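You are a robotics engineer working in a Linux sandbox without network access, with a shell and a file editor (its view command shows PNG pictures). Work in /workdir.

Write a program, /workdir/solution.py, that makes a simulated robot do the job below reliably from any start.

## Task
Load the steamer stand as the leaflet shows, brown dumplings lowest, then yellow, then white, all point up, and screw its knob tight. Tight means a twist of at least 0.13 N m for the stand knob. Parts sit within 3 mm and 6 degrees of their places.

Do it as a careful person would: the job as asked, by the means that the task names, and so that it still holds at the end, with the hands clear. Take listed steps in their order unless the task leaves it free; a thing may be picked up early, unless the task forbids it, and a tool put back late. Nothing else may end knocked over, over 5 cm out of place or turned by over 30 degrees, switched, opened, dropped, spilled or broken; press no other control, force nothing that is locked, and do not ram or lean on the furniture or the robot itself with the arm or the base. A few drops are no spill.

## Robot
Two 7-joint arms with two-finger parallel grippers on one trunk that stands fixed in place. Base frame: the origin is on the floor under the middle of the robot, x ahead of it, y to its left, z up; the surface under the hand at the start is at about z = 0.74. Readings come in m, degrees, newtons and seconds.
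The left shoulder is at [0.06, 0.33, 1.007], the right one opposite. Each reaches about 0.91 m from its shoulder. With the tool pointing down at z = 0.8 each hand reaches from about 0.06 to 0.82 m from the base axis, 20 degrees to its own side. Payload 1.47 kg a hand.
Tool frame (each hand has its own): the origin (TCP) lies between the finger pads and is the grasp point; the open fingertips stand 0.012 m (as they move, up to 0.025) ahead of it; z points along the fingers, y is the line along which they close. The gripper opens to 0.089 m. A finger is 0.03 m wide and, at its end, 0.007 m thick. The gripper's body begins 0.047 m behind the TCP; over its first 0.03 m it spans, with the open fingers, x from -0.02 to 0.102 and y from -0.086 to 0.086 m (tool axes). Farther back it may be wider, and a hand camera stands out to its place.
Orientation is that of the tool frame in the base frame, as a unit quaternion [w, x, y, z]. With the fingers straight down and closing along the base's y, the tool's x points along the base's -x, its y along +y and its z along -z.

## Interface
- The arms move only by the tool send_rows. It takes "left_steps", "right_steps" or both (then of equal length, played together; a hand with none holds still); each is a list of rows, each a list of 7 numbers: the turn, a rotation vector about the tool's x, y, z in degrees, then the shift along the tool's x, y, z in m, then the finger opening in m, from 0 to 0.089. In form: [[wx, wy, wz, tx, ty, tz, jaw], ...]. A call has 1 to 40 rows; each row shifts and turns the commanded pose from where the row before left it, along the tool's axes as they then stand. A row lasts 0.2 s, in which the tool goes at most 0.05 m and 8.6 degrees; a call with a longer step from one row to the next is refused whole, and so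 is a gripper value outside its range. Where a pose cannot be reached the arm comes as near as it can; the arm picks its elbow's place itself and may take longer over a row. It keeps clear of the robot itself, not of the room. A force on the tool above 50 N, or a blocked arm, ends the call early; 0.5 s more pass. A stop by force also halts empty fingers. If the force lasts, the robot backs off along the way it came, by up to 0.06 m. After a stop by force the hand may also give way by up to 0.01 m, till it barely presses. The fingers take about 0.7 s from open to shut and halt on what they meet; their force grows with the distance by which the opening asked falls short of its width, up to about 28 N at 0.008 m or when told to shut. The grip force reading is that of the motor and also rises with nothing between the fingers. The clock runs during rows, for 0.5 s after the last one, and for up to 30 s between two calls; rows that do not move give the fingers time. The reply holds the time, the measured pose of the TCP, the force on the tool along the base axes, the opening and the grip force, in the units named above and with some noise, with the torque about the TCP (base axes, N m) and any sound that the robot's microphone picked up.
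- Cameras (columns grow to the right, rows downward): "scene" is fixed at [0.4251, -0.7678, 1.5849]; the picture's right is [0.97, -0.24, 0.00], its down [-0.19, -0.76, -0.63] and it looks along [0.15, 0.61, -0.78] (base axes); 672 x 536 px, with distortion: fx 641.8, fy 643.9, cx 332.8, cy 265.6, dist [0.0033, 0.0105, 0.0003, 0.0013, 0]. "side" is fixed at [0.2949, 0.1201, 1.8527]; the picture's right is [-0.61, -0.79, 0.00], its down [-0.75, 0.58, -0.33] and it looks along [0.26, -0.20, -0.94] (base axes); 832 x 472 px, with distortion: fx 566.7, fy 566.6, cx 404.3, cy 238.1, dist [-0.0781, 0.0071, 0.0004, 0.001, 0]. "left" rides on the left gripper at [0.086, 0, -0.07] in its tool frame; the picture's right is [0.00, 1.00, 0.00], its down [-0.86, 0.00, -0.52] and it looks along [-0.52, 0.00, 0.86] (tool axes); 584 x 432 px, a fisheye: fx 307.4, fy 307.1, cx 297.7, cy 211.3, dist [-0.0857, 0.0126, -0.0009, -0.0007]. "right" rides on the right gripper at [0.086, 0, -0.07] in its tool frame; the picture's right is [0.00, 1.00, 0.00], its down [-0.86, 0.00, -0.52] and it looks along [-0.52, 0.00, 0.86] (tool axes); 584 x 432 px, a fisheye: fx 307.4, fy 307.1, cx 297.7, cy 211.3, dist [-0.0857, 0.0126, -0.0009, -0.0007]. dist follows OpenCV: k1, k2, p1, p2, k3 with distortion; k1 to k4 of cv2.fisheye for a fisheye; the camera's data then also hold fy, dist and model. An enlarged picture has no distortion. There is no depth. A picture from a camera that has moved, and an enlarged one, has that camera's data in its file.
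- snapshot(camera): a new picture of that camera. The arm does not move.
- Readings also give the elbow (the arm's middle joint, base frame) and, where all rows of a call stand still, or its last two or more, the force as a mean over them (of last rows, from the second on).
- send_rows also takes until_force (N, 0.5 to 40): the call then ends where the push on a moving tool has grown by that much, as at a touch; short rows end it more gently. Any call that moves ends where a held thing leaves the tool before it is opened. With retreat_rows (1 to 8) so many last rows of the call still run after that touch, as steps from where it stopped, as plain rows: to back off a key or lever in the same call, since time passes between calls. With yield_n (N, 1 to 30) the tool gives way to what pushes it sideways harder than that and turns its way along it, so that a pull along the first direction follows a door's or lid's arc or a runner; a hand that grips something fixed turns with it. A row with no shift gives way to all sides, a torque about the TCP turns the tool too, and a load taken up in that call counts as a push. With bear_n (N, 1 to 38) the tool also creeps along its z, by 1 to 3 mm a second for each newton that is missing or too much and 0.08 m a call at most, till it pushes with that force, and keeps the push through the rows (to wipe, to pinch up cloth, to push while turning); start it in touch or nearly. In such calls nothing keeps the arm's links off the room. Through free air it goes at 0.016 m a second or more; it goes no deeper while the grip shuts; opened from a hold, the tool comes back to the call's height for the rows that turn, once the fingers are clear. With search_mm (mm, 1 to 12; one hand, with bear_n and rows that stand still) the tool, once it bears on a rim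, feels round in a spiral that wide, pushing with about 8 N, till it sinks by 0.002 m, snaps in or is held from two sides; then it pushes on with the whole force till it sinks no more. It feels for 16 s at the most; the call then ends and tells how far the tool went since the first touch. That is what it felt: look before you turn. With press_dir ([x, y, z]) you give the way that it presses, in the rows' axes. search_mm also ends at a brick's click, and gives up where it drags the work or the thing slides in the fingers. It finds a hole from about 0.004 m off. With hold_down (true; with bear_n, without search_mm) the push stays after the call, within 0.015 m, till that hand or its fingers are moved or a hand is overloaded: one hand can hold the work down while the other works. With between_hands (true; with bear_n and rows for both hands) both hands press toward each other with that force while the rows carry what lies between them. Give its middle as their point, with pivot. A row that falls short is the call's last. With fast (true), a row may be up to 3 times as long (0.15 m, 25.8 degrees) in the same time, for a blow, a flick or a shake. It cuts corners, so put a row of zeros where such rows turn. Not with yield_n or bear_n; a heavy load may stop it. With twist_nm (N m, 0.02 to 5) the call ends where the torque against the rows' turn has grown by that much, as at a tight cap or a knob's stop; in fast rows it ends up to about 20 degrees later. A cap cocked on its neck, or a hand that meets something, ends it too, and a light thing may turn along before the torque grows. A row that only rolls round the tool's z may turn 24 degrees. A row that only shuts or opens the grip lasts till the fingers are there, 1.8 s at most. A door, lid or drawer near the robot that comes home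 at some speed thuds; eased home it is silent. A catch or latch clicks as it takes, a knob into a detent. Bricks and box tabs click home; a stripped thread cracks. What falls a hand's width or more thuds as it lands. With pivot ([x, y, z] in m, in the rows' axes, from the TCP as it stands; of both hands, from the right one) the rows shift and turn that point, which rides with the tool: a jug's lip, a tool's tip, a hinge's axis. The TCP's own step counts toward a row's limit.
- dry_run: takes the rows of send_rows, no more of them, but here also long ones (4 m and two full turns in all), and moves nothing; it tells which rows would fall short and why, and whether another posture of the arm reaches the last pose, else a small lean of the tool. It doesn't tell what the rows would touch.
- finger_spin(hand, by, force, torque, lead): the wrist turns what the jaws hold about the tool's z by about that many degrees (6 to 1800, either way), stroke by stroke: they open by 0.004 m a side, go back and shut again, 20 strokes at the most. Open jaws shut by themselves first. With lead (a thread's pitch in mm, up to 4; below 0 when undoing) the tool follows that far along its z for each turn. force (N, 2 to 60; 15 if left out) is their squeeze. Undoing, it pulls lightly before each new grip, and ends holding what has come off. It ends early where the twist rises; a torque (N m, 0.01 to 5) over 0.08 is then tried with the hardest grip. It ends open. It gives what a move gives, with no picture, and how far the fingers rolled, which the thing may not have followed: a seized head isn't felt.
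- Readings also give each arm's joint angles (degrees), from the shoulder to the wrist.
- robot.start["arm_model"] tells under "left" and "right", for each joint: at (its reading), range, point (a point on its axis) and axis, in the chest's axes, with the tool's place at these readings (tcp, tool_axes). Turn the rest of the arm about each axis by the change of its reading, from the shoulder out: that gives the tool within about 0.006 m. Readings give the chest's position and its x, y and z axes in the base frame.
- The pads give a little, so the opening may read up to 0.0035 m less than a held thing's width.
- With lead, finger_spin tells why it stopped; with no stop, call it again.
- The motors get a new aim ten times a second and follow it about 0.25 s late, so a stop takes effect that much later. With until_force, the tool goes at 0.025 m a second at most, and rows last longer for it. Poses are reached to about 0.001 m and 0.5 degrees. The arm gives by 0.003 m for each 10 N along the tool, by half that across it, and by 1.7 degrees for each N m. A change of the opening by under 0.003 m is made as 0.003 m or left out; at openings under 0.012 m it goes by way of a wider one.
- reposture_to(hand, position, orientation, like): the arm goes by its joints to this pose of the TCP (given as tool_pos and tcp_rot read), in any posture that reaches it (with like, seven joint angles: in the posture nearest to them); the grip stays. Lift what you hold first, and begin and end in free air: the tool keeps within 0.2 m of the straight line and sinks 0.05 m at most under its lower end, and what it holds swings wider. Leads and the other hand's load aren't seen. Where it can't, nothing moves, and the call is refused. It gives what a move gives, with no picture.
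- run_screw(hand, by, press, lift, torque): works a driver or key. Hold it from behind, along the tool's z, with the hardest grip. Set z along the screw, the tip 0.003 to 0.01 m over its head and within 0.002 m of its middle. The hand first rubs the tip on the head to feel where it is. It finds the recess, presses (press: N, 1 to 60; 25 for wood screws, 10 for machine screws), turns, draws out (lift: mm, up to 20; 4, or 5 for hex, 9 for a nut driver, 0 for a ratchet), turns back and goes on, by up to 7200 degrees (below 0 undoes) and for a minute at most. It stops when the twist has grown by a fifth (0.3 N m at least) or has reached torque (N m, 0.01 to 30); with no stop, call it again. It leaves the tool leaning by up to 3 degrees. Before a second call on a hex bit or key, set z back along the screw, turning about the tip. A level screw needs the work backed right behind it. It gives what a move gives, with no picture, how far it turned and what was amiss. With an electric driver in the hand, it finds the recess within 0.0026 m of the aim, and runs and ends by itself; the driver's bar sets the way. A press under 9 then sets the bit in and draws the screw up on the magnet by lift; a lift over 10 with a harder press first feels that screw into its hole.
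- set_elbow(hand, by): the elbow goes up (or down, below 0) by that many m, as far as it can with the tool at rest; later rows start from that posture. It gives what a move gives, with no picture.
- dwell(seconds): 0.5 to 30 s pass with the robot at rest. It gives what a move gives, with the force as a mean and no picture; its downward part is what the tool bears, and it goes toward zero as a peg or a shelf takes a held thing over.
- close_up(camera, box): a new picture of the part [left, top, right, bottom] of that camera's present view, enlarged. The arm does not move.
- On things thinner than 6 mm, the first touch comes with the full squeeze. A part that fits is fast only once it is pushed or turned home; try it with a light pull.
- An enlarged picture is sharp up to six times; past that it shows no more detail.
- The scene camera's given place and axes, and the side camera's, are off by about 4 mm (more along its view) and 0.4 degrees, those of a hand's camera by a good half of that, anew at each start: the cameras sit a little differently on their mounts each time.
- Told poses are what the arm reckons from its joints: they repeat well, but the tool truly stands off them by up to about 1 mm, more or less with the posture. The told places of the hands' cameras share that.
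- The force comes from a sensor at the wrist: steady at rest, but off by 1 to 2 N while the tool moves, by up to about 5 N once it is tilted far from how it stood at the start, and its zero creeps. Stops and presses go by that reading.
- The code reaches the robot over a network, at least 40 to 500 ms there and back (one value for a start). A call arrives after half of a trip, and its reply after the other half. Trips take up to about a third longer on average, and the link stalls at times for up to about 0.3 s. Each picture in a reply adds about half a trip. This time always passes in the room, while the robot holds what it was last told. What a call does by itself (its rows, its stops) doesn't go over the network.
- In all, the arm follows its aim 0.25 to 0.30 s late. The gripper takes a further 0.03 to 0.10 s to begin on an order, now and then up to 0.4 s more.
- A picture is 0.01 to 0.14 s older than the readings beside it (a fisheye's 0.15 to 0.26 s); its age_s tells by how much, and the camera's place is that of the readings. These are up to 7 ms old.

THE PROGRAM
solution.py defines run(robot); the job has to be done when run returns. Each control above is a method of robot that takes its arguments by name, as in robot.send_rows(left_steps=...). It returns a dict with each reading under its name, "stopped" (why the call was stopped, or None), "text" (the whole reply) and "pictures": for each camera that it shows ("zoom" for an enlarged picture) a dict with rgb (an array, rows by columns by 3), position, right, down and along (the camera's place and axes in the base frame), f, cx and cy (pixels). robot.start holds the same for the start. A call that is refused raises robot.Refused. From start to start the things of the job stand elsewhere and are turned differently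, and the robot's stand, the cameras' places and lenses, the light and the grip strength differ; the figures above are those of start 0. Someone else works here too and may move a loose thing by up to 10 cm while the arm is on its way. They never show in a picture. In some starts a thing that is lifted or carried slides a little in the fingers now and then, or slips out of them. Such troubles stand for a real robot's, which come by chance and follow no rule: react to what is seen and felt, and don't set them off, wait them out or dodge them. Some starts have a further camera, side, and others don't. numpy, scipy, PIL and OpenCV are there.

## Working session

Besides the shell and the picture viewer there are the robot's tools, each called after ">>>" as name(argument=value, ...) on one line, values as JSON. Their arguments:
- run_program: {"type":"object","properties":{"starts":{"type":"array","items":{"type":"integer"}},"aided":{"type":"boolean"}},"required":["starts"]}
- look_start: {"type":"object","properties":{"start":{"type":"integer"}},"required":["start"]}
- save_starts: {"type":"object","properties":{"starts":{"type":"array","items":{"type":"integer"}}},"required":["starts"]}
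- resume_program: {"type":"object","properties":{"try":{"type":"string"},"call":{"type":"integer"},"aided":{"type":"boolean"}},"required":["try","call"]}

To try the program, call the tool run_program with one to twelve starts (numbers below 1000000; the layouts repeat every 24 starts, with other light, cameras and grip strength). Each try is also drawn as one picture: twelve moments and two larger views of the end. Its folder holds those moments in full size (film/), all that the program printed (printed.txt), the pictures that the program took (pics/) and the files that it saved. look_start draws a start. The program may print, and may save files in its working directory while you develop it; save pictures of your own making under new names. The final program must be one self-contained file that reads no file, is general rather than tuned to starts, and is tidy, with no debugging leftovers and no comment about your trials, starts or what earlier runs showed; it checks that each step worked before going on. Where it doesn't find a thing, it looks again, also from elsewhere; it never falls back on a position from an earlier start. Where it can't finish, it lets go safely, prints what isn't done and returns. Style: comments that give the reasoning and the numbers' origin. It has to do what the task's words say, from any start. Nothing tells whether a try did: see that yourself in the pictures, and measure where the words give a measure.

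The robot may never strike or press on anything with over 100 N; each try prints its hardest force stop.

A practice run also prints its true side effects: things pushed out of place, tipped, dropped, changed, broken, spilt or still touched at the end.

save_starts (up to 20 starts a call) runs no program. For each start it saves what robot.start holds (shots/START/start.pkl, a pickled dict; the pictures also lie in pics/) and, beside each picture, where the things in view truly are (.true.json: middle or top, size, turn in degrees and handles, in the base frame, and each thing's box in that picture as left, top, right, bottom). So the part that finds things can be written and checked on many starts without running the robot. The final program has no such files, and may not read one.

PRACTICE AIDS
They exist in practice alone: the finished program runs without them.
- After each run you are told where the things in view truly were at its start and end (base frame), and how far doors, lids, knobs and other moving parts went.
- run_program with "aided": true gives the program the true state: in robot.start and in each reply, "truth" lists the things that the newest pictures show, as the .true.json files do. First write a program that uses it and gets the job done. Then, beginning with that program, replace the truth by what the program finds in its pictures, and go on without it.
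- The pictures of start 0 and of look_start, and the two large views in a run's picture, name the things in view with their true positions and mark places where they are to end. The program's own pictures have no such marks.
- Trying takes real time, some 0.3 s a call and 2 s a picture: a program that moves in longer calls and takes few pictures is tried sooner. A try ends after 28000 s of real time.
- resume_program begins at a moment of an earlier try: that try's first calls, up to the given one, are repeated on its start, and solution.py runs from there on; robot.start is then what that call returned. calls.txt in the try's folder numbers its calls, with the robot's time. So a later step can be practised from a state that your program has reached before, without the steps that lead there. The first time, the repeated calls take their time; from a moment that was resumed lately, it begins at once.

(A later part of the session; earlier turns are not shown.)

```bash
cd /workdir; sed -n 420,520p src/e_job.py; cat src/d_scene.py; cat exp/log.py; cat harness.py; cat ed.py
```

```text
    def tighten(self, arm):
        scene = self.scene
        self.look_down_on_stack(arm)
        knob = Part("knob", at_height(scene.stand, KNOB_REST))
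        knob = find_near(arm.look(knob.middle, 0.04), knob, 0.008)
        self.log("knob", knob, scene.stand)
        if knob is None:
            scene.knob_on, scene.loose["knob"] = False, 1
            raise Mishap("the knob is not on the rod")
        arm.jaw, tcp = 0.044, knob.foot + 0.024 * UP    # the fingertips end just over its underside
        arm.go(moved(arm.pose, 0.03 * UP), (tcp + 0.05 * UP, tool_axes(arm.azimuth, 0)))
        arm.go((tcp, arm.axes), step=0.01, until_force=8)
        for _ in range(14):    # the thread has 6.5 turns of 1 mm, and a stroke makes three quarters of one
            arm.roll(-140 - arm.rolled, 23)
            arm.go((tcp, arm.axes))
            idle, start = arm.torque[2], arm.rolled
            arm.grip(0)
            if not arm.gap > 0.026:
                arm.grip(0.044)
                raise Mishap("the fingers did not get hold of the knob")
            arm.press(0.003)    # 5 N keep the stand from turning with the running knob
            seated = not arm.roll(140 - start, 20, 0.0008, twist_nm=0.08)
            tcp = tcp - (arm.rolled - start) / 360 * MM * UP
            self.log("stroke", arm.rolled, arm.gap, arm.force, arm.torque[2], idle)
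            tight = seated and self.last_twist(arm, idle)
            arm.press(-0.003)
            arm.grip(0.044)
            if tight:
                arm.go(moved(arm.pose, 0.06 * UP))
                return arm.roll(-arm.rolled, 23)
        raise Mishap("the knob does not come tight")

    def last_twist(self, arm, idle):
        """Turns the seated knob on till it resists with 0.24 N m, well over the 0.13 asked for
        and the readings' noise of 0.02; tells whether the wrist's range sufficed. The twist grows
        by 0.02 N m for each 4 degrees, and each 10 N of push hold the stand against 0.23 N m."""
        depth, twists = 0.010, [0, 0]
        arm.press(depth)
        while arm.rolled < 165 and np.mean(twists[-2:]) < 0.24 and len(twists) < 90:
            more = MM * (arm.force[2] < 18 and depth < 0.02)
            arm.press(more, 4)
            depth += more
            twists.append(arm.torque[2] - idle)
        self.log("twists", twists, arm.force)
        arm.press(0.003 - depth)
        return np.mean(twists[-2:]) >= 0.24

    # The whole

    def attempt(self, step, *arguments):
        """Does a step; after a mishap, begins it again with empty hands and a new look at everything."""
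        self.failures = 0
        while self.failures < 8:
            try:
                if self.failures or not self.scene:
                    self.empty_hands()
                    self.survey()
                    self.clear_up()
                return step(*arguments)
            except (Mishap, self.robot.Refused) as why:
                print(f"Looking again: {why}.")
                self.log("MISHAP", why)
                self.failures += 1
        raise Stuck

    def unfold(self):
        for arm in self.arms:
            arm.calibrate(self.robot.start["pictures"][arm.side])
        for arm in self.arms:
            self.park(arm)

    def run(self):
        steps = [step for colour in COLOURS for step in (
            (f"the plate for the {colour} dumplings", self.add_plate),
            (f"the {colour} dumplings", self.fill_plate, colour),
            (f"the sleeve over the {colour} dumplings", self.add_sleeve))] + [("the knob", self.add_knob)]
        try:
            self.unfold()
            while steps:
                self.attempt(*steps[0][1:])
                del steps[0]
            print("The stand is loaded and its knob is tight.")
        except (Stuck, self.robot.Refused):
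            print("Not done:", ", ".join(step[0] for step in steps) + ".")
        try:
            self.empty_hands()
            self.use(None)
        except (Mishap, self.robot.Refused) as why:
            print(f"The hands are not parked: {why}.")


def run(robot):
    Job(robot).run()


def posts(points, radius, top):
    """Obstacles are upright cylinders that stand on the table: rows of x, y, radius, top."""
    points = np.atleast_2d(points)
    return np.column_stack(np.broadcast_arrays(points[:, 0], points[:, 1], radius, top))


def clearance(balls, obstacles):
    """The least distance of balls (rows of x, y, z, radius) from obstacles, up to 5 cm."""
    low, high = (balls[:, :3] - balls[:, 3:]).min(0) - 0.05, (balls[:, :3] + balls[:, 3:]).max(0) + 0.05
    near = obstacles[(obstacles[:, 3] > low[2]) & np.all(obstacles[:, :2] + obstacles[:, 2:3] > low[:2], 1)
                     & np.all(obstacles[:, :2] - obstacles[:, 2:3] < high[:2], 1)]
    balls = balls[balls[:, 2] - balls[:, 3] < near[:, 3].max(initial=0) + 0.05]
    beside = cdist(balls[:, :2], near[:, :2]) - near[:, 2]
    above = balls[:, 2:3] - near[:, 3]
    gaps = np.hypot(np.maximum(beside, 0), np.maximum(above, 0)) + np.minimum(np.maximum(beside, above), 0)
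    return (gaps - balls[:, 3:]).min(initial=0.05)


class Scene:
    """What is known of the table."""

    def __init__(self, views):
        self.bounds, self.trays = find_table(views), find_trays(views)
        self.rims = np.vstack([posts(np.linspace(a, b, 80), 0.003, RIM) for corners in self.trays
                               for a, b in zip(corners, np.roll(corners, 1, 0))] + [np.zeros((0, 4))])
        self.leaflet = np.zeros((0, 4))
        foot = find_leaflet(views)
        if foot is not None:    # a tent 0.19 deep and 0.265 high, whose front rises at 60 degrees
            back = heading(bearing(foot[1] - foot[0]) - 90)
            self.leaflet = np.vstack([posts(np.linspace(*foot, 43) + depth * back, 0.008,
                                            TABLE + min(0.015 + 1.73 * depth, 0.27))
                                      for depth in np.arange(0, 0.2, 0.012)])
        self.stand = None   # the rod's foot
        self.plates = 0     # how many are on the rod
        self.cup = None     # the bearing of one of their cups
        self.filled = set()     # which cups of the top plate hold a dumpling
        self.knob_on = False
        self.loose = {**dict.fromkeys(SHAPES, 3), "knob": 1}    # how many of each must lie about
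        self.seen = []      # whatever looked like a loose part, the surest first
        self.missed = []    # places at which a close look found nothing

    @property
    def face(self):
        """The height of the top plate's face."""
        return BOSS + FACE + STOREY * (self.plates - 1)

    @property
    def parts(self):
        """The loose parts: of each kind the surest, as many as there must be."""
        return [part for kind, count in self.loose.items()
                for part in [part for part in self.seen if part.kind == kind][:count]]

    def take_away(self, part):
        self.seen.remove(part)
        self.loose[part.kind] -= 1

    def cups(self):
        return at_height(self.stand, self.face - CUP_DEPTH) + CUP_OUT * heading(self.cup + np.arange(0, 360, 120))

    def floor(self, point):
        """The point of the table or the tray under that point."""
        inside = any(cv2.pointPolygonTest(corners, (float(point[0]), float(point[1])), False) > 0
                     for corners in self.trays)
        return at_height(point, TRAY if inside else TABLE)

    def on_plate(self, part):
        return self.plates and apart(part.middle, self.stand) < 0.066

    def obstacles(self, without=None):
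        found = [self.rims, self.leaflet]
        for part in self.parts + [Part("white", self.cups()[k]) for k in self.filled]:
            if part is not without:
                found += [posts(ring.mean(0), radius * MM + MM, ring[:, 2].max() + MM)
                          for ring, (radius, _) in zip(part.rings(), part.shape.profile)]
        if self.stand is not None:
            found += [posts(self.stand, 0.003, ROD_TOP), posts(self.stand, 0.06, TRAY + 0.003),
                      posts(self.stand, 0.015, ROD_TOP + 0.02 if self.knob_on else BOSS)]
        if self.plates:
            found += [posts(self.stand, 0.065, self.face), posts(self.stand, 0.008, self.face + 0.01),
                      posts(self.stand + 0.064 * heading(np.arange(0, 360, 3)), 0.001, self.face + 0.003)]
        return np.vstack(found)

    def hidden(self, view, point):
        """Whether the leaflet, whose drawings look like parts, or the stand is in the way."""
        screens = self.leaflet
        if not self.plates or apart(point, self.stand) > 0.06 or point[2] < self.face - 0.01:
            screens = np.vstack([screens, posts(self.stand, 0.06, self.face + 0.015 if self.plates else BOSS + 0.005)])
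        sight = np.linspace(point + 0.012 * UP, view.place, 60)
        return clearance(np.column_stack([sight, np.zeros(60)]), screens) < 0

    def find_stack(self, patches):
        """Looks for the top plate in patches at its height; tells whether it was there."""
        found = [plate for patch in patches for plate in find_plates(patch)
                 if abs(plate.foot[2] + FACE - self.face) < 0.007 and apart(plate.foot, self.stand) < 0.125]
        if found:
            plate = max(found, key=lambda plate: plate.score)
            self.stand = at_height(plate.foot, TABLE)
            self.cup += wrap(plate.cup - self.cup, 120)
        return bool(found)

    def find_bare_stand(self, patches, plates):
        """Looks for the stand's round foot; tells whether it was there."""
        found = [peak for patch in patches for peak in patch.peaks(patch.roundness(0.0595, least=0.8), 0.5, 0.05)
                 if all(apart(peak[0], plate.foot) > 0.06 for plate in plates)]
        if found:
            self.stand = at_height(max(found, key=lambda peak: peak[1])[0], TABLE)
        return bool(found)

    def search(self, views, kinds, axes=(UP,)):
        """Whatever looks like a part of these shapes, with one of these axes, on the table or
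        astray on the top plate. A part's look changes with the line of sight, so it is drawn
        anew for each square of 6 cm."""
        squares = product(*[np.arange(low + 0.01, high + 0.01, 0.06) for low, high in self.bounds.T])
        places, found = [self.floor(square) for square in squares], []
        if self.plates:
            places += list(at_height(self.stand, self.face - 0.004) + 0.04 * heading(self.cup + np.arange(0, 360, 60)))
        for place in places:
            near = [view for view in sorted(views, key=lambda view: apart(view.place, place))
                    if view.sample(ring_of(place, 0, 0.04), view.free).mean() > 0.3 and not self.hidden(view, place)][:4]
            patches = [Patch(view, place + 0.013 * UP, 0.06, 1400) for view in near]
            for kind, axis in product(kinds, axes) if near else ():
                for part in match(patches, resting(kind, place, axis), 0.031, least=1.4):
                    if part.score > 0.17 and bool(self.on_plate(part)) == (place[2] > RIM):
                        found += [replace(part, kind=kind) for kind in kinds_for(near, part)]
        known = [self.stand] + [self.cups()[cup] for cup in self.filled]
        return [part for part in found if apart(part.middle, known).min() > 0.019]

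    def keep(self, found):
        """Keeps the surest of the parts that claim one place."""
        self.seen = []
        for part in sorted(found, key=lambda part: (part.kind != "plate", -self.trust(part))):
            if all(apart(part.middle, other.middle) > (0.06 if other.kind == "plate" else 0.022) for other in self.seen):
                self.seen.append(part)

    def trust(self, part):
        return part.score * 0.7 ** sum(apart(part.foot, place) < 0.012 for place in self.missed)

    def read(self, views):
        """Finds the stand and the loose parts in views of the whole table; tells whether the
        stand was there."""
        def patches(z, scale=None):
            return [Patch(view, at_height(view.aim, z), 0.24, scale) for view in views]

        plates = [plate for patch in patches(TRAY + FACE) for plate in find_plates(patch)]
        if not (self.find_stack(patches(self.face)) if self.plates else self.find_bare_stand(patches(TRAY, 800), plates)):
            return False
        plates = [plate for plate in plates if apart(plate.foot, self.stand) > 0.03]
        self.keep(plates + self.search(views, ("white", "sleeve", "knob")))
        # A toppled dumpling or knob still passes for an upright one, but not so a sleeve.
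        if sum(part.kind == "sleeve" and self.trust(part) > 0.3 for part in self.seen) < self.loose["sleeve"]:
            self.keep(self.seen + self.search(views, ("sleeve",), heading(np.arange(0, 180, 22.5))))
        return True

    def free_spots(self):
        """Places on the table's front half with room for a small part, and a cost for each:
        it is best where much is free and a tray's rim would stop what rolls."""
        obstacles, found = self.obstacles(), []
        for spot in product(np.arange(self.bounds[0][0] + 0.06, 0.7, 0.025), np.arange(*self.bounds[:, 1] + (0.08, -0.08), 0.025)):
            spot = self.floor(spot)
            room = clearance(np.array([[*spot, 0]]), obstacles)
            if room > 0.028:
                found.append((spot, 60 * (0.05 - room) + (spot[2] == TABLE)))
        return found

import pickle as _pk, sys as _sys, time as _tm
_N=[0]; _TAG=['']; _TR=[[]]; _F=open('log.txt','w'); _C=[0,0.0]
def _fmt(x):
    if isinstance(x,Part): return '<%s %s s%.2f tilt%.1f%s%s>'%(x.kind,_fmt(x.foot),x.score,tilt_of(x.axis),' cup%.1f'%x.cup if x.kind=='plate' else '',' c%.2f'%x.clear if hasattr(x,'clear') else '')
    if isinstance(x,(np.ndarray,list,tuple)): return '['+' '.join(_fmt(v) for v in x)+']'
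    if isinstance(x,(float,np.floating)): return '%.4f'%x if abs(x)<2 else '%.1f'%x
    return str(x)[:90]
def _log(*a):
    _F.write('%d %.0fs v%d '%(_C[0],_C[1],_N[0])+' '.join(_fmt(x) for x in a)+'\n'); _F.flush()
def _near(P):
    T=[t for t in _TR[0] if apart(t['centre'],P)<.03 and 'stand'!=t['name'][-5:]]
    return min(T,key=lambda t:np.linalg.norm(np.array(t['centre'])-P)) if T else None
def _jlog(self,*a):
    ex=[]
    for x in a:
        if isinstance(x,Part) and a[0] in('examine','placed','load','knob','pose','turned'):
            c=x.middle; t=_near(c)
            ex=['| truth',t['name'],np.round((c-t['centre'])*1e3,1).tolist().__str__(),'tilt',t['tilt']] if t else []
    _log(*a,*ex)
Job.log=_jlog
class log: colours=(); clear=0
_fn=find_near
def find_near(view,part,within):
    log.clear=0; r=_fn(view,part,within)
    if part.kind!='plate':
        _log('near',_sys._getframe(1).f_code.co_name,part.kind,r is not None,[r.score if r else 0.],log.colours,float(log.clear))
    return r
_look=Arm.look
def _logged(self,point,half):
    v=_look(self,point,half); _N[0]+=1
    tag=_TAG[0] or _sys._getframe(1).f_code.co_name
    rd={k:x for k,x in self.reply.items() if k not in('pictures','text','truth')}
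    _pk.dump(dict(picture=v.picture,place=v.place,axes=v.axes,tcp=self.tcp,R=self.axes,gap=self.gap,read=rd,truth=_TR[0],point=point,half=half,side=self.side,mount=self.mount,load=self.load and dict(vars(self.load))),open('v%03d_%s.pkl'%(_N[0],tag),'wb'))
    return v
Arm.look=_logged
_ARMS=[]; _LAST=[None]; _ai=Arm.__init__
def _init(s,*a): _ai(s,*a); _ARMS.append(s)
Arm.__init__=_init
class _Spy:
    def __init__(s,r): s.r=r; s.start=r.start; s.Refused=r.Refused
    def __getattr__(s,n):
        def f(**k):
            r=getattr(s.r,n)(**k); _C[0]+=1; _C[1]=r.get('time_s',_C[1])
            _LAST[0]=r.get('truth') or _LAST[0]
            if n in('close_up','snapshot'): _TR[0]=r.get('truth',[])
            if r.get('stopped') and 'as much as was asked' not in r['stopped']: _log('STOPPED',r['stopped'][:90],r['stopped'][90:180])
            for a in _ARMS:
                if a.load and n=='send_rows' and r.get('truth'):
                    w,x,y,z=r[a.side+'_tcp_rot']; R=Rotation.from_quat([x,y,z,w]).as_matrix(); t=np.array(r[a.side+'_tool_pos'])
                    c=t+R@a.load.middle
                    T=[u for u in r['truth'] if a.load.kind in u['name'] and 'stand' not in u['name']]
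                    if T:
                        u=min(T,key=lambda u:np.linalg.norm(u['centre']-c)); e=(u['centre']-c)*1e3
                        if np.linalg.norm(e)>3.5 or u['tilt']>5: _log('SLID',a.load.kind,np.round(e).tolist().__str__(),'tilt',u['tilt'],'at',t,r[a.side+'_finger_gap'],r[a.side+'_finger_force'])
            for key in r:
                if 'sound' in key or 'heard' in key or 'short' in key: _F.write('%d KEY %s %s %s\n'%(_C[0],key,r['text'][29:170].replace('\n',';') if n=='dry_run' else r[key],[np.round(a.joints).astype(int).tolist() for a in _ARMS if a.side+'_steps' in k] if n=='dry_run' else ''))
            return r
        return f
_run=run
def run(robot):
    try: _run(_Spy(robot))
    finally:
        _log('END cpu %.0f'%_tm.process_time())
        if _LAST[0]: _pk.dump(_LAST[0],open('last_truth.pk','wb'))
import sys,pickle,time
import kin
src=''.join(open(f'/workdir/src/{f}.py').read() for f in 'a_head b_view c_find d_scene d_arm e_job'.split()); exec(src)
class log: pass
import os; TW=eval(os.environ.get('TW','100,140'))
np.set_printoptions(precision=2,suppress=True,linewidth=200)
class Fake:
    class Refused(Exception): pass
    def __init__(s,n):
        s.start=dict(pickle.load(open(f'shots/{n%16}/start.pkl','rb'))); s.q={h:np.array(s.start[h+'_joint angles']) for h in('left','right')}
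        s.pose={h:kin.fk(h,s.q[h])[:2] for h in s.q}; s.gap={h:.089 for h in s.q}; s.start.update(s.reply()); s.rec=[]; s.rep=[]; s.strokes=0; s.calls=0; s.sw=[]; s.hops=[]
    def reply(s,stopped=None):
        r=dict(stopped=stopped)
        for h in s.q:
            x,y,z,w=Rotation.from_matrix(s.pose[h][1]).as_quat()
            r.update({h+'_tool_pos':s.pose[h][0],h+'_tcp_rot':[w,x,y,z],h+'_wrist_force':[0,0,0],h+'_wrist_torque':[0,0,0],h+'_finger_gap':s.gap[h],h+'_finger_force':2,h+'_joint angles':list(s.q[h]),h+'_elbow':kin.fk(h,s.q[h])[3][3]})
        return r
    def ik(s,h,q,pose,n=3):
        for _ in range(n):
            x,R,J,pt=kin.fk(h,q); e=np.r_[pose[0]-x,Rotation.from_matrix(pose[1]@R.T).as_rotvec()]
            if np.linalg.norm(e)<2e-4: break
            d=J.T@np.linalg.solve(J@J.T+1e-5*np.eye(6),e); q=q+np.degrees(d*min(1,.25/np.linalg.norm(d)))
        return q,np.linalg.norm(e),J,pt
    def play(s,h,rows):
        q,p,out=s.q[h],s.pose[h],[]
        for r in rows:
            g=(p[0]+p[1]@r[3:6],p[1]@turn(r[:3]))
            for m in between(p,g,.012,3):
                q,e,J,pt=s.ik(h,q,m,6); out.append([*q,e,np.linalg.svd(J)[1][-1],pt[3][2]])
            p=g
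        return q,p,np.array(out)
    def dry_run(s,**k):
        (key,rows),=k.items(); o=s.play(key[:-6],rows)[2]
        return {'would fall short':1} if o[:,7].max()>.003 or abs(o[:,:7]).max()>200 else {}
    def send_rows(s,until_force=None,twist_nm=None,**k):
        (key,rows),=k.items(); h=key[:-6]; q0=s.q[h]; s.q[h],s.pose[h],o=s.play(h,rows); s.calls+=1
        f=sys._getframe(1); names=[]
        while f: names.append(f.f_code.co_name); f=f.f_back
        tag='>'.join(n for n in names[:names.index('one')][::-1] if n not in('mv','<module>','run','attempt','send','move','go','one','try_routes','<genexpr>','fill_plate','worker','_bootstrap','mapstar','__init__','_launch','_Popen','start','Pool','_repopulate_pool','_repopulate_pool_static'))
        s.rec.append((tag,h,abs(o[:,[0,2,4]]).max(),abs(o[:,6]).max(),o[:,8].min(),o[-1,8],np.linalg.norm(np.diff(np.vstack([q0,o[:,:7]]),axis=0),axis=1).sum(),o[:,9].min(),o[:,7].max(),q0,s.q[h]))
        a=s.job.left if h=='left' else s.job.right
        s.gap[h]=max(rows[-1][6],s.width)
        if twist_nm: s.strokes+=1
        return s.reply('twist' if s.strokes>=3 and twist_nm else None)
    def set_elbow(s,hand,by):
        q=s.q[hand]; z=lambda q:kin.fk(hand,q)[3][3][2]; goal=z(q)+by; q0=q
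        for _ in range(200):
            n=np.linalg.svd(kin.fk(hand,q)[2])[2][-1]*2; c=max((q+n,q-n),key=lambda c:np.sign(by)*z(c)); c=s.ik(hand,c,s.pose[hand])[0]
            if (z(c)-z(q))*by<=0 or abs(c[::2]).max()>170: break
            q=c
            if (z(q)-goal)*by>0: break
        s.q[hand]=q; s.rep.append((np.linalg.norm(q-q0),0)); s.sw.append(log.sw); s.calls+=1; return s.reply()
    def reposture_to(s,hand,position,orientation,like):
        w,x,y,z=orientation; pose=(np.array(position),Rotation.from_quat([x,y,z,w]).as_matrix()); q0=s.q[hand]
        s.q[hand],e,_,_=s.ik(hand,np.array(like,float),pose,60); assert e<.003,(pose,like)
        if np.linalg.norm(pose[0]-s.pose[hand][0])<.01: s.rep.append((np.linalg.norm(s.q[hand]-q0),np.linalg.norm(kin.fk(hand,(q0+s.q[hand])/2)[0]-pose[0])))
        else: s.rep.append((-1,0))
        f=sys._getframe(1); names=[]
        while f: names.append(f.f_code.co_name); f=f.f_back
        s.hops.append((names[1],names[2],bool(getattr(s.job,hand).load) and getattr(s.job,hand).load.kind,q0,s.q[hand],s.pose[hand],pose,hand))
        s.pose[hand]=pose; s.calls+=1; return s.reply()
SC=pickle.load(open('scenes.pk','rb'))
def find_near(view,part,within): return replace(part,score=1)
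def find_rod(view,near,within): return near,1
Arm.look=lambda *a:None
def _cal(s,p): s.mount=0; return True
Arm.calibrate=_cal
Job.see_stack=lambda *a:None; Job.last_twist=lambda *a:True
Job.log=lambda s,*a:s.robot.bad.append(str(a[1])) if a[0]=='MISHAP' else None
_mv=Arm.move
def mv(s,*poses,**k):
    if s.load and k.get('until_force')==8 and s.tcp[2]-poses[0][0][2]>.009 and sys._getframe(1).f_code.co_name=='thread': poses=(moved(poses[0],.009*UP),)
    return _mv(s,*poses,**k)
Arm.move=mv
_pick=Job.pick
def pick(s,arm,part,pose): s.robot.width=part.shape.width; _pick(s,arm,part,pose)
Job.pick=pick
def one(name):
    n=int(name.split('start')[1]); R=Fake(n); R.width=0; R.bad=[]; job=R.job=Job(R); d=dict(SC[name]); d['seen']=[Part(**p) for p in d['seen']]
    S=Scene.__new__(Scene); vars(S).update(d); S.loose=dict(S.loose)
    def fake_scene(views): return S
    fake_scene.read=S.read=lambda v:True
    globals()['Scene_']=fake_scene
    job.survey=(lambda sv:lambda:(setattr(job,'scene',S),sv()))(job.survey)
    t0=time.process_time()
    import io,contextlib
    with contextlib.redirect_stdout(io.StringIO()): job.run()
    return name,R.rec,R.rep,R.bad,time.process_time()-t0,R.calls,R.hops
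if __name__=='__main__':
    from multiprocessing import Pool
    res=Pool(2).map(one,list(SC)[:int(sys.argv[1])],1); pickle.dump(res,open('harness.pk','wb'))
    for name,rec,rep,bad,t,calls,hops in res:
        X=np.array([r[2:9] for r in rec]); th=[r[6] for r in rec if r[0].endswith('thread')]; P=np.array([r for r in rep if r[0]>=0]+[(0,0)]); w=X[:,0].argmax()
        print(name[9:],'max j %.0f (%s) n>130: %d'%(X[w,0],rec[w][1][0]+rec[w][0][-32:],(X[:,0]>130).sum()),'smin %.3f'%X[:,2].min(),'thread dq %.0f'%max(th+[0]),'elbow %.2f'%X[:,5].min(),'hops',sum(h[0]=='travel' for h in hops),[h[2] for h in hops if h[2]],'calls',calls,'cpu %.0f'%t,bad[:3])
def sub(f,a,b):
    f='/workdir/src/'+f+'.py'; s=open(f).read(); assert s.count(a)==1,(f,a,s.count(a)); open(f,'w').write(s.replace(a,b))
def cut(f,a,z,b):
    """replace from marker a up to (not including) marker z"""
    f='/workdir/src/'+f+'.py'; s=open(f).read(); assert s.count(a)==1,(f,a,s.count(a)); i=s.index(a); j=s.index(z,i+1); open(f,'w').write(s[:i]+b+s[j:])
```

```bash
cd /workdir; cat src/b_view.py src/c_find.py
```

```text
class View:
    """A picture of a hand's camera, with that camera's pose in the base frame."""

    def __init__(self, picture, place, axes, aim=None):
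        self.picture, self.place, self.axes, self.aim = picture, np.asarray(place), np.asarray(axes), aim
        self.rgb = picture["rgb"].astype(np.float32)
        self.free = np.ones(self.rgb.shape[:2], np.uint8)

    def pixels(self, points):
        x, y, z = np.moveaxis((points - self.place) @ self.axes, -1, 0)
        lens = self.picture
        if lens.get("model") == "fisheye":
            off = np.maximum(np.hypot(x, y), 1e-9)
            angle = np.arctan2(off, z)
            gain = angle * np.polyval(np.r_[lens["dist"][::-1], 1], angle ** 2) / off
        else:
            gain = 1 / np.maximum(z, 1e-3)
        return np.stack([lens["f"] * gain * x + lens["cx"],
                         lens.get("fy", lens["f"]) * gain * y + lens["cy"]], -1)

    def sample(self, points, image=None):
        """The colours (or another image's values) at a 2-D array of points."""
        where = self.pixels(points).astype(np.float32)
        return cv2.remap(self.rgb if image is None else image, where, None, cv2.INTER_LINEAR)

    def detail(self, point):
        """Pixels per metre of a level plane at that point."""
        a, b, c = self.pixels(point + np.array([[0, 0, 0], [MM, 0, 0], [0, MM, 0]]))
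        return np.sqrt(abs(np.linalg.det([b - a, c - a]))) / MM

    def slide(self, point, z):
        """Where the line of sight to a point meets the height z."""
        return self.place + (point - self.place) * (z - self.place[2]) / (point[..., 2:] - self.place[2])

    def hide_hand(self, tcp, axes, gap):
        """Marks the fingers and the body as telling nothing about the table."""
        corners = np.array(list(np.ndindex(2, 2, 2)))
        for low, high in np.delete(hand_boxes(gap), 2, 0):
            low[2] = max(low[2], -0.075)    # what lies farther back is out of sight
            if low[2] < high[2]:
                outline = self.pixels(tcp + (low + corners * (high - low)) @ axes.T)
                cv2.fillConvexPoly(self.free, cv2.convexHull(outline.astype(np.int32)), 0)
        margin = 2 * int(self.picture["f"] * 0.008) + 3
        self.free = cv2.erode(self.free, np.ones((margin, margin), np.uint8), borderValue=0)


def camera_axes(picture):
    return np.column_stack([picture["right"], picture["down"], picture["along"]])


def fit_mount(view, gap):
    """The camera's true place in the tool frame (in which view is given), or None.

    The told place is some 2 mm off, too much for a 7 mm bore on a 6 mm rod. The black
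    fingers stand at a known place, so the camera is shifted till their outline fits.
    """
    y, z = gap / 2 + 0.0005, finger_reach(gap)
    edges = [((-0.0158, y, z - 0.034), (-0.0158, y, z - 0.002), 20),    # the pad's lower edge
             ((-0.0138, y, z), (0.0112, y, z), 20),                     # its front edge
             ((0.0142, y + 0.003, z), (0.0142, y + 0.006, z), 6)]       # the finger's tip
    points, ways = [], []
    for side in (-1, 1):
        for a, b, count in edges:
            line = np.linspace(a, b, count) * (1, side, 1)
            points += list(line)
            ways += [side * (line[1] - line[0])] * count
    points, ways = np.array(points), np.array(ways)
    grey = cv2.GaussianBlur(view.rgb.mean(2), (0, 0), 0.7)
    shift = np.zeros(3)
    for reach in (14, 6, 3):    # pixels, of which a millimetre has about three
        seen = view.pixels(points - shift * MM)
        way = view.pixels(points - shift * MM + 0.1 * ways) - seen
        out = way[:, ::-1] * (1, -1) / np.linalg.norm(way, axis=1, keepdims=True)
        steps = np.arange(-reach, reach, 0.25)
        across = (seen[:, None] + steps[:, None] * out[:, None]).astype(np.float32)
        rise = np.gradient(cv2.remap(grey, across, None, cv2.INTER_LINEAR), axis=1)
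        found = seen + steps[rise.argmax(1), None] * out
        fit = least_squares(lambda s: ((view.pixels(points - s * MM) - found) * out).sum(1),
                            shift, loss="cauchy", f_scale=reach / 8)
        shift = fit.x
    return view.place + shift * MM if np.mean(abs(fit.fun) < 1) > 0.75 else None


class Patch:
    """A square of a level plane, redrawn from a view as if seen from straight above."""

    def __init__(self, view, middle, half, scale=None):
        self.view, self.middle = view, np.asarray(middle, float)
        self.scale = scale or view.detail(self.middle)
        self.half = int(half * self.scale)
        rows, cols = np.mgrid[:2 * self.half + 1, :2 * self.half + 1]
        self.points = self.point(cols, rows)
        shrink = view.detail(self.middle) / self.scale
        self.rgb = view.sample(self.points, cv2.GaussianBlur(view.rgb, (0, 0), max(0.3, shrink / 2 - 0.2)))
        self.free = cv2.erode(view.sample(self.points, view.free), np.ones((5, 5), np.uint8)).astype(np.float32)
        # Shadows and glints make contrast and its sign worthless here, so an edge counts
        # by its direction alone (doubled, as a complex number) once it is above the grain.
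        smooth = cv2.GaussianBlur(self.rgb, (0, 0), 1.0)
        slope = np.gradient(smooth, axis=1) + 1j * np.gradient(smooth, axis=0)
        power = (abs(slope) ** 2).sum(2)
        grain = np.percentile(power[self.free > 0], 30) if self.free.any() else 1
        self.edges = self.free * (slope ** 2).sum(2) / (power + 12 * grain + 0.1)

    def point(self, col, row):
        col, row = np.asarray(col, float), np.asarray(row, float)
        return self.middle + np.stack([col - self.half, row - self.half, 0 * col], -1) / self.scale

    def band(self, inner, outer):
        """Weights of a ring-shaped filter, and the angle of each of its pixels."""
        n = int(outer * self.scale) + 2
        offset = (np.arange(-n, n + 1) + 1j * np.arange(-n, n + 1)[:, None])
        off = abs(offset)
        weight = np.clip(np.minimum(off - inner * self.scale, outer * self.scale - off) + 1, 0, 1)
        return weight / weight.sum(), np.angle(offset)

    def gather(self, image, kernel):
        return cv2.filter2D(np.float32(image), -1, np.float32(kernel), borderType=cv2.BORDER_CONSTANT)

    def agreement(self, weight, angle, strict):
        """For each pixel, how far the edges under a filter face the way of its angles.
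        Straight edges, which touch any outline somewhere, count against it by strict."""
        total = (self.gather(self.edges.real, weight * np.cos(2 * angle))
                 + self.gather(self.edges.imag, weight * np.sin(2 * angle)))
        return total - strict * np.hypot(self.gather(self.edges.real, weight), self.gather(self.edges.imag, weight))

    def roundness(self, inner, outer=None, least=0.6, strict=0):
        """For each pixel, the share of a ring round it that is edges running along the ring."""
        weight, angle = self.band(inner, outer or inner)
        return self.agreement(weight, angle, strict) / np.maximum(self.gather(self.free, weight), least)

    def peaks(self, score, least, spacing):
        """The local maxima of a score as (point, score), best first."""
        top = ndimage.maximum_filter(score, 2 * int(spacing * self.scale) + 1)
        rows, cols = np.nonzero((score == top) & (score > least))
        found = []
        for row, col in zip(rows, cols):
            near = np.s_[max(row - 2, 0):row + 3, max(col - 2, 0):col + 3]
            weight = np.maximum(score[near] - 0.8 * score[row, col], 0)
            found.append((np.tensordot(weight, self.points[near], 2) / weight.sum(), score[row, col]))
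        return sorted(found, key=lambda peak: -peak[1])

    def best(self, score, within):
        """The highest peak of a score near the patch's middle, as (point, score)."""
        peaks = self.peaks(score, 0, MM)
        return next((peak for peak in peaks if apart(peak[0], self.middle) < within), (self.middle, 0))


@dataclass(eq=False)
class Part:
    kind: str
    foot: np.ndarray        # the middle of its underside
    score: float = 1.0      # how surely it was seen
    axis: np.ndarray = field(default_factory=UP.copy)
    cup: float = 0.0        # of a plate: the bearing of one of its cups

    @property
    def shape(self):
        return SHAPES[self.kind]

    @property
    def radius(self):
        return max(self.shape.profile)[0] * MM

    @property
    def middle(self):
        return self.foot + self.shape.profile[-1][1] / 2 * MM * self.axis

    def rings(self, profile=None):
        """Points on the circles of its outline, or on others given as (radius, height) in mm."""
        radius, height = np.transpose(profile or self.shape.profile)[..., None, None] * MM
        return self.foot + (radius * heading(np.arange(0, 360, 10)) + height * UP) @ upright(self.axis)


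def resting(kind, place, axis=UP):
    """A part with its middle over place and its lowest point at that height."""
    part = Part(kind, np.zeros(3), axis=axis)
    return replace(part, foot=place - at_height(part.middle, part.rings()[..., 2].min()))


# A plate's twelve steam holes lie in three diamonds between the cups; as complex numbers,
# for a cup in the direction 0 (radii and angles measured in pictures from above).
HOLES = np.array([radius * MM * np.exp(1j * np.radians(group + side))
                  for group in (60, 180, 300) for radius, side in ((34, 0), (56, 0), (46, -9), (46, 9))])


def find_holes(patch):
    """The dark dots of a steam hole's size, 4.5 mm, as complex numbers."""
    grey = patch.rgb.mean(2)
    inside = patch.gather(grey, patch.band(0, 1.3 * MM)[0])
    around = patch.gather(grey, patch.band(3.2 * MM, 3.6 * MM)[0])
    score = patch.roundness(2.25 * MM, least=0.9) * (inside < 0.92 * around)
    return np.array([complex(*point[:2]) for point, _ in patch.peaks(score, 0.4, 2 * MM)[:200]])


def fit_plate(patch, middle, pose, seen, model):
    """A plate's place and lean from the perspective of its holes."""
    pixels = patch.view.pixels(np.column_stack([seen.real, seen.imag, np.full(len(seen), patch.middle[2])]))
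    holes = np.column_stack([model.real, model.imag, np.zeros(len(model))])

    def misfit(p):    # few holes tell little about the lean, which is then taken as level
        points = p[:3] * MM + holes @ (turn([*p[3:5], 0]) @ turn(UP * p[5])).T
        return np.r_[(patch.view.pixels(points) - pixels).ravel(), 0.1 * p[3:5]]

    p = least_squares(misfit, [middle.real / MM, middle.imag / MM, patch.middle[2] / MM, 0, 0,
                               np.degrees(np.angle(pose))], loss="soft_l1").x
    axis = turn([*p[3:5], 0])[:, 2]
    return Part("plate", p[:3] * MM - FACE * axis, len(seen) / 12, axis, p[5])


def find_plates(patch, slack=1.5 * MM):
    """The plates whose faces lie about in the patch's plane. Their shiny outlines mislead,
    so they are found by the pattern of their holes."""
    dots, plates = find_holes(patch), []
    while len(dots) >= 6:
        span = dots[None, :] - dots[:, None]
        best = (0,)
        for inner, outer in zip(*np.nonzero(abs(abs(span) - 22 * MM) < 2 * MM)):
            pose = span[inner, outer] / (HOLES[1] - HOLES[0])
            pose /= abs(pose)
            middle = (dots[inner] + dots[outer] - pose * (HOLES[0] + HOLES[1])) / 2
            for reach in (5 * slack, 2 * slack, slack):
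                off = abs(middle + pose * HOLES[:, None] - dots)
                hits = off.min(1) < reach
                seen, model = dots[off.argmin(1)[hits]], HOLES[hits]
                if len(seen) < 5:
                    break
                pose = np.vdot(model - model.mean(), seen) / np.sum(abs(model - model.mean()) ** 2)
                middle = seen.mean() - pose * model.mean()
            if len(seen) > best[0] and abs(abs(pose) - 1) < 0.06:
                best = (len(seen), middle, pose, seen, model)
        if best[0] < 6:
            break
        _, middle, pose, seen, model = best
        plates.append(fit_plate(patch, middle, pose, seen, model))
        dots = dots[abs(dots - middle) > 0.062]
    return plates


def tint(rgb):
    """Logarithms of red over green and of green over blue, which shade hardly changes."""
    red, green, blue = np.log(np.moveaxis(rgb, -1, 0) + 5)
    return red - green, green - blue


def ring_of(middle, inner, outer):
    return middle + np.linspace(inner, outer, 12)[:, None, None] * heading(np.arange(0, 360, 7.5))


def likeness(patch, part):
    """For each pixel: how well the patch's edges fit a drawing of the part that is shifted
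    as far as that pixel lies from the middle, and how much of the drawing is in sight."""
    half = int(0.032 * patch.scale)
    drawing = np.zeros((2 * half + 1, 2 * half + 1), np.uint8)

    def fill(points, shade):
        flat = patch.view.slide(points.reshape(-1, 3), patch.middle[2]) - patch.middle
        corners = np.int32(np.round((flat[:, :2] * patch.scale + half) * 16))    # in 16ths of a pixel
        cv2.fillConvexPoly(drawing, cv2.convexHull(corners), shade, cv2.LINE_8, 4)

    rings = part.rings()
    for k in range(len(rings) - 1):
        fill(rings[k:k + 2], 120)
    end = -1 if (patch.view.place - part.middle) @ part.axis > 0 else 0    # the end that shows
    fill(rings[end], 200)
    if part.kind == "sleeve" or (part.kind == "knob" and end == 0):
        fill(part.rings([(4.2, part.shape.profile[end][1])]), 80)    # the bore
    smooth = cv2.GaussianBlur(np.float32(drawing), (0, 0), max(0.35 * MM * patch.scale, 0.6))
    slope = np.gradient(smooth, axis=1) + 1j * np.gradient(smooth, axis=0)
    weight = abs(slope) / abs(slope).sum()
    return patch.agreement(weight, np.angle(slope), strict=0.5), patch.gather(patch.free, weight)


def match(patches, guess, within, least=0.7):
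    """The places near guess at which such a part shows in these patches of one plane, as
    parts, the likeliest first. Less than least of a whole drawing in sight lowers the score."""
    fit, shown = np.sum([likeness(patch, guess) for patch in patches], 0)
    middle = patches[0].middle
    return [replace(guess, foot=guess.foot + place - middle, score=score)
            for place, score in patches[0].peaks(fit / np.maximum(shown, least), 0, 0.004)
            if abs(place - middle).max() < within]


def kinds_for(views, part):
    """The kinds of a part's shape that its colour allows.

    Under many lights, white and steel have both tints within 0.2 of 0, yellow has 0.72 and
    more of green over blue, brown 0.2 and more of red over green, and the trays and the mat
    have less red than green. A warm light on white is told from brown by its brightness.
    """
    disc, found = ring_of(part.middle, 2 * MM, 0.75 * part.radius), []
    for view in views:
        shown = view.sample(disc, view.free) > 0
        if shown.mean() > 0.5:
            rgb, usual = view.sample(disc)[shown], np.percentile(view.rgb[::8, ::8].mean(2), 60)
            found.append([*tint(np.median(rgb, 0)), *np.percentile(rgb.mean(1), (30, 80)) / usual])
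    if not found:
        return []
    red, yellow, dull, light = np.median(found, 0)
    pale = light - 2.5 * red > 0.7
    log.colours = red, yellow, dull, light
    allowed = {"yellow": yellow > 0.58 and red > -0.05,
               "brown": yellow <= 0.58 and red > 0.13 and not pale,
               "white": -0.14 < yellow < 0.32 and -0.17 < red < 0.28 and pale,
               "sleeve": light > 1,    # it mirrors whatever is near
               "knob": abs(yellow) < 0.3 and -0.17 < red < 0.3 and dull < 0.9}
    return [kind for kind in allowed if allowed[kind] and SHAPES[kind] is part.shape]


def find_rod(view, near, within):
    """The middle of the rod's tip, and how well it shows. Its turned face glints as a star of
    edges that run outward; 1.7 mm lower, under the chamfer, the rod has its full 6 mm."""
    face, shank = (Patch(view, near - depth * UP, within + 0.006, 7000) for depth in (0, 1.7 * MM))
    star = -face.roundness(0.5 * MM, 1.6 * MM, strict=-0.5)
    return face.best((star + shank.roundness(3 * MM)) / 2, within)


def with_lean(view, dumpling):
    """A dumpling that was taken to be upright, with the lean that its point shows; None if no
    point shows. Its outline from above is its widest band, 6 mm over the underside and
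    25.5 mm under the point. Seen from the point, where the pleats meet, its shading changes
    in the sharpest steps; the soft edges of shadows are filtered out first."""
    band = dumpling.foot + 0.006 * dumpling.axis
    patch = Patch(view, band, 0.024, 5000)
    grey = np.log(cv2.GaussianBlur(patch.rgb.mean(2), (0, 0), 0.8) + 10)
    grey -= cv2.GaussianBlur(grey, (0, 0), 4)
    body = np.float32(apart(patch.points, band) < 0.0135) * patch.free
    steps = np.arange(-12, 12, 0.4) * MM
    tries = np.stack(np.meshgrid(steps, steps), -1).reshape(-1, 1, 2)
    total, count = 0, 0
    for radius in np.arange(2.5, 11, 0.5) * MM:
        where = np.float32((tries + radius * heading(np.arange(0, 365, 5))[:, :2]) * patch.scale + patch.half)
        inside = cv2.remap(body, where, None, cv2.INTER_LINEAR)
        inside = inside[:, 1:] * inside[:, :-1]
        total += inside * np.clip(np.diff(cv2.remap(grey, where, None, cv2.INTER_LINEAR), axis=1), -0.03, 0.03)
        count += inside
    sharp = ((total / (count + 4)) ** 2).sum(1)
    log.clear = sharp.max() / np.percentile(sharp, 90)
    if sharp.max() < 1.7 * np.percentile(sharp, 90):
        return None
    axis = view.slide(band + np.r_[tries[sharp.argmax(), 0], 0], band[2] + 0.0255) - band
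    axis /= np.linalg.norm(axis)
    return replace(dumpling, foot=band - 0.006 * axis, axis=axis)


def find_near(view, part, within):
    """The part as a close view shows it, about upright and near its supposed place, or None."""
    if part.kind == "plate":
        found = find_plates(Patch(view, part.foot + FACE * part.axis, within + 0.065, 2200))
        return next((plate for plate in found if apart(plate.foot, part.foot) < within), None)
    for seen in match([Patch(view, part.middle, within + 0.026, 3000)], part, within, least=0.6)[:3]:
        if seen.score > 0.17 and part.kind in kinds_for([view], seen):
            return with_lean(view, seen) if part.shape is DUMPLING else seen
    return None


def find_pose(views, part, floors):
    """The part, standing or toppled on one of these heights, as it best fits views from
    several sides, or None. From above alone, a toppled dumpling is as round as an upright one."""
    patches = [Patch(view, at_height(part.middle, floors[0] + 0.013), 0.05, 1800) for view in views]
    tilts = part.shape.tilts if len(floors) == 1 else range(0, 151, 18)    # in a cup it may lie anyhow
    guesses = [resting(part.kind, at_height(part.middle, floor), leaning(tilt, azimuth)) for floor in floors
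               for tilt in tilts for azimuth in range(0, 360, 12 if tilt % 180 else 360)]
    found = [seen for guess in guesses for seen in match(patches, guess, 0.022, least=1.4)[:1]
             if seen.score > 0.22 and part.kind in kinds_for(views, seen)]
    return max(found, key=lambda seen: seen.score, default=None)


def chart(views, z, test, bridge=1):
    """The points of a level grid over the table that pass a colour test in nearly all views
    of them, as one array for each large connected region. What stands higher drops out,
    since each view throws it onto another place."""
    grid = np.stack(np.meshgrid(np.arange(0.35, 1.1, 0.002), np.arange(-0.7, 0.7, 0.002), z), -1)[:, :, 0]
    seen = [view.sample(grid, view.free) > 0 for view in views]
    votes = [free & test(view.sample(grid, cv2.blur(view.rgb, (3, 3)))) for view, free in zip(views, seen)]
    passed = ndimage.binary_opening(sum(votes) > 0.7 * sum(seen), iterations=2)
    regions, count = ndimage.label(ndimage.binary_dilation(passed, iterations=bridge))
    regions = [grid[passed & (regions == k + 1)] for k in range(count)]
    return [region for region in regions if len(region) > 4000]


def find_trays(views):
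    """The corners of each tray's rim."""
    def blue_or_green(rgb):
        red, yellow = tint(rgb)
        return (red + yellow < -0.18) | (red < -0.18)
    return [cv2.boxPoints(cv2.minAreaRect(np.float32(region[:, :2])))
            for region in chart(views, RIM, blue_or_green, bridge=15)]


def find_table(views):
    """The corners (low, high) of the wood that was seen."""
    def wood(rgb):
        red, yellow = tint(rgb)
        return (red > 0.17) & (yellow < 0.7)
    return np.percentile(max(chart(views, TABLE, wood, bridge=15), key=len)[:, :2], (0.2, 99.8), axis=0)


def find_leaflet(views):
    """The ends (right, left) of the leaflet's front foot, or None."""
    def paper(rgb):
        red, yellow = tint(rgb)
        return (abs(red) < 0.17) & (abs(yellow - 0.08) < 0.2)
    def behind(region):
        return np.sum((region[:, 0] > 0.75) & (abs(region[:, 1]) < 0.35))
    region = max(chart(views, TABLE, paper), key=behind, default=None)
    if region is None or behind(region) < 2000:
        return None
    y = np.unique(region[:, 1])
    x = ndimage.minimum(region[:, 0], np.searchsorted(y, region[:, 1]), np.arange(len(y)))
    slope, offset = siegelslopes(x, y)
    straight = y[abs(x - offset - slope * y) < 0.008]
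    return np.array([[offset + slope * end, end, TABLE] for end in (straight.min(), straight.max())])
```

```bash
cd /workdir; cp -r src old/src4; cat exp/k2.py; ls runs | tail -12; cat runs/037_*/printed.txt | cut -c1-200 | head -80; cat t29.py
```

```text
def run(robot):
    a=Arm(robot,'left'); d=_pk.load(open('/workdir/runs/034_start30/v074_thread.pkl','rb')) if False else None
    def T(r): return [(t['name'][-5:],t['centre'],t['tilt']) for t in r['truth'] if 'stand' in t['name'] or ('plate' in t['name'] and t['centre'][2]>.85)]
    r=robot.snapshot(camera='left'); print(a.tcp,a.joints,T(r)); a.jaw=0
    robot.close_up(camera='left',box=[262,180,332,250])
    for k in range(8):
        ok=a.move(moved(a.pose,-.002*UP),step=.002,until_force=8); r=robot.snapshot(camera='left'); print(ok,a.tcp,a.force,a.torque,T(r)[-1])
        if not ok: break
    robot.close_up(camera='left',box=[262,180,332,250])
032_start29
033_start24
033_start25
033_start27
033_start28
034_start25
034_start28
034_start29
034_start30
035_start30
036_start30
037_start30
[0.6082 0.0773 0.9493] [-20.0, 13.0, 46.5, 130.6, 12.7, -3.9, -25.8] [('stand', [0.611, 0.076, 0.819], 0), ('plate', [0.613, 0.075, 0.919], 0), (' knob', [0.721, -0.17, 0.758], 0)]
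True [0.6083 0.0776 0.9476] [-0.3 -0.9 -1.4] [ 0.04 -0.09  0.16] (' knob', [0.721, -0.17, 0.758], 0)
True [0.6081 0.0775 0.9452] [ 0.  -0.3 -1.6] [-0.02 -0.08  0.09] (' knob', [0.721, -0.17, 0.758], 0)
True [0.6083 0.0776 0.944 ] [-0.1 -0.7 -1.6] [ 0.02 -0.1   0.13] (' knob', [0.721, -0.17, 0.758], 0)
True [0.6083 0.0774 0.9413] [-0.4 -0.4 -1.2] [ 0.01 -0.1   0.12] (' knob', [0.721, -0.17, 0.758], 0)
True [0.6082 0.0775 0.9397] [-1.4 -0.6  0.1] [ 0.04 -0.04  0.14] (' knob', [0.721, -0.17, 0.758], 0)
True [0.608  0.0775 0.9395] [-2.1 -0.2  2.9] [ 0.06 -0.01  0.14] (' knob', [0.721, -0.17, 0.758], 0)
True [0.6078 0.0776 0.9393] [-2.7  0.3  4.5] [0.06 0.01 0.14] (' knob', [0.721, -0.17, 0.758], 0)
True [0.6078 0.0779 0.934 ] [-0.1 -0.6 -1.5] [ 0.03 -0.08  0.13] (' knob', [0.721, -0.17, 0.758], 0)
from dev import *
res=pickle.load(open('harness.pk','rb'))
for name,rec,rep,bad,t,calls,hops in res[:8]:
    for i,r in enumerate(rec):
        if r[0].endswith('travel>rise') and 'fetch' not in r[0] and 'survey' not in r[0]:
            h=[h for h in hops if np.allclose(h[3],r[10])]
            if not h: continue
            h=h[0]; S=np.array([.06,.33*(1 if h[7]=='left' else -1),0]); f=lambda p:'r%.2f b%.0f sw%.0f'%(apart(p[0],S),bearing(p[0]-S),wrap(bearing(p[1][:,1])+90-bearing(p[0]-S)))
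            print(name[9:],h[2],r[9].round().astype(int),f(h[5]),'->',f(h[6]),h[4].round().astype(int))
```

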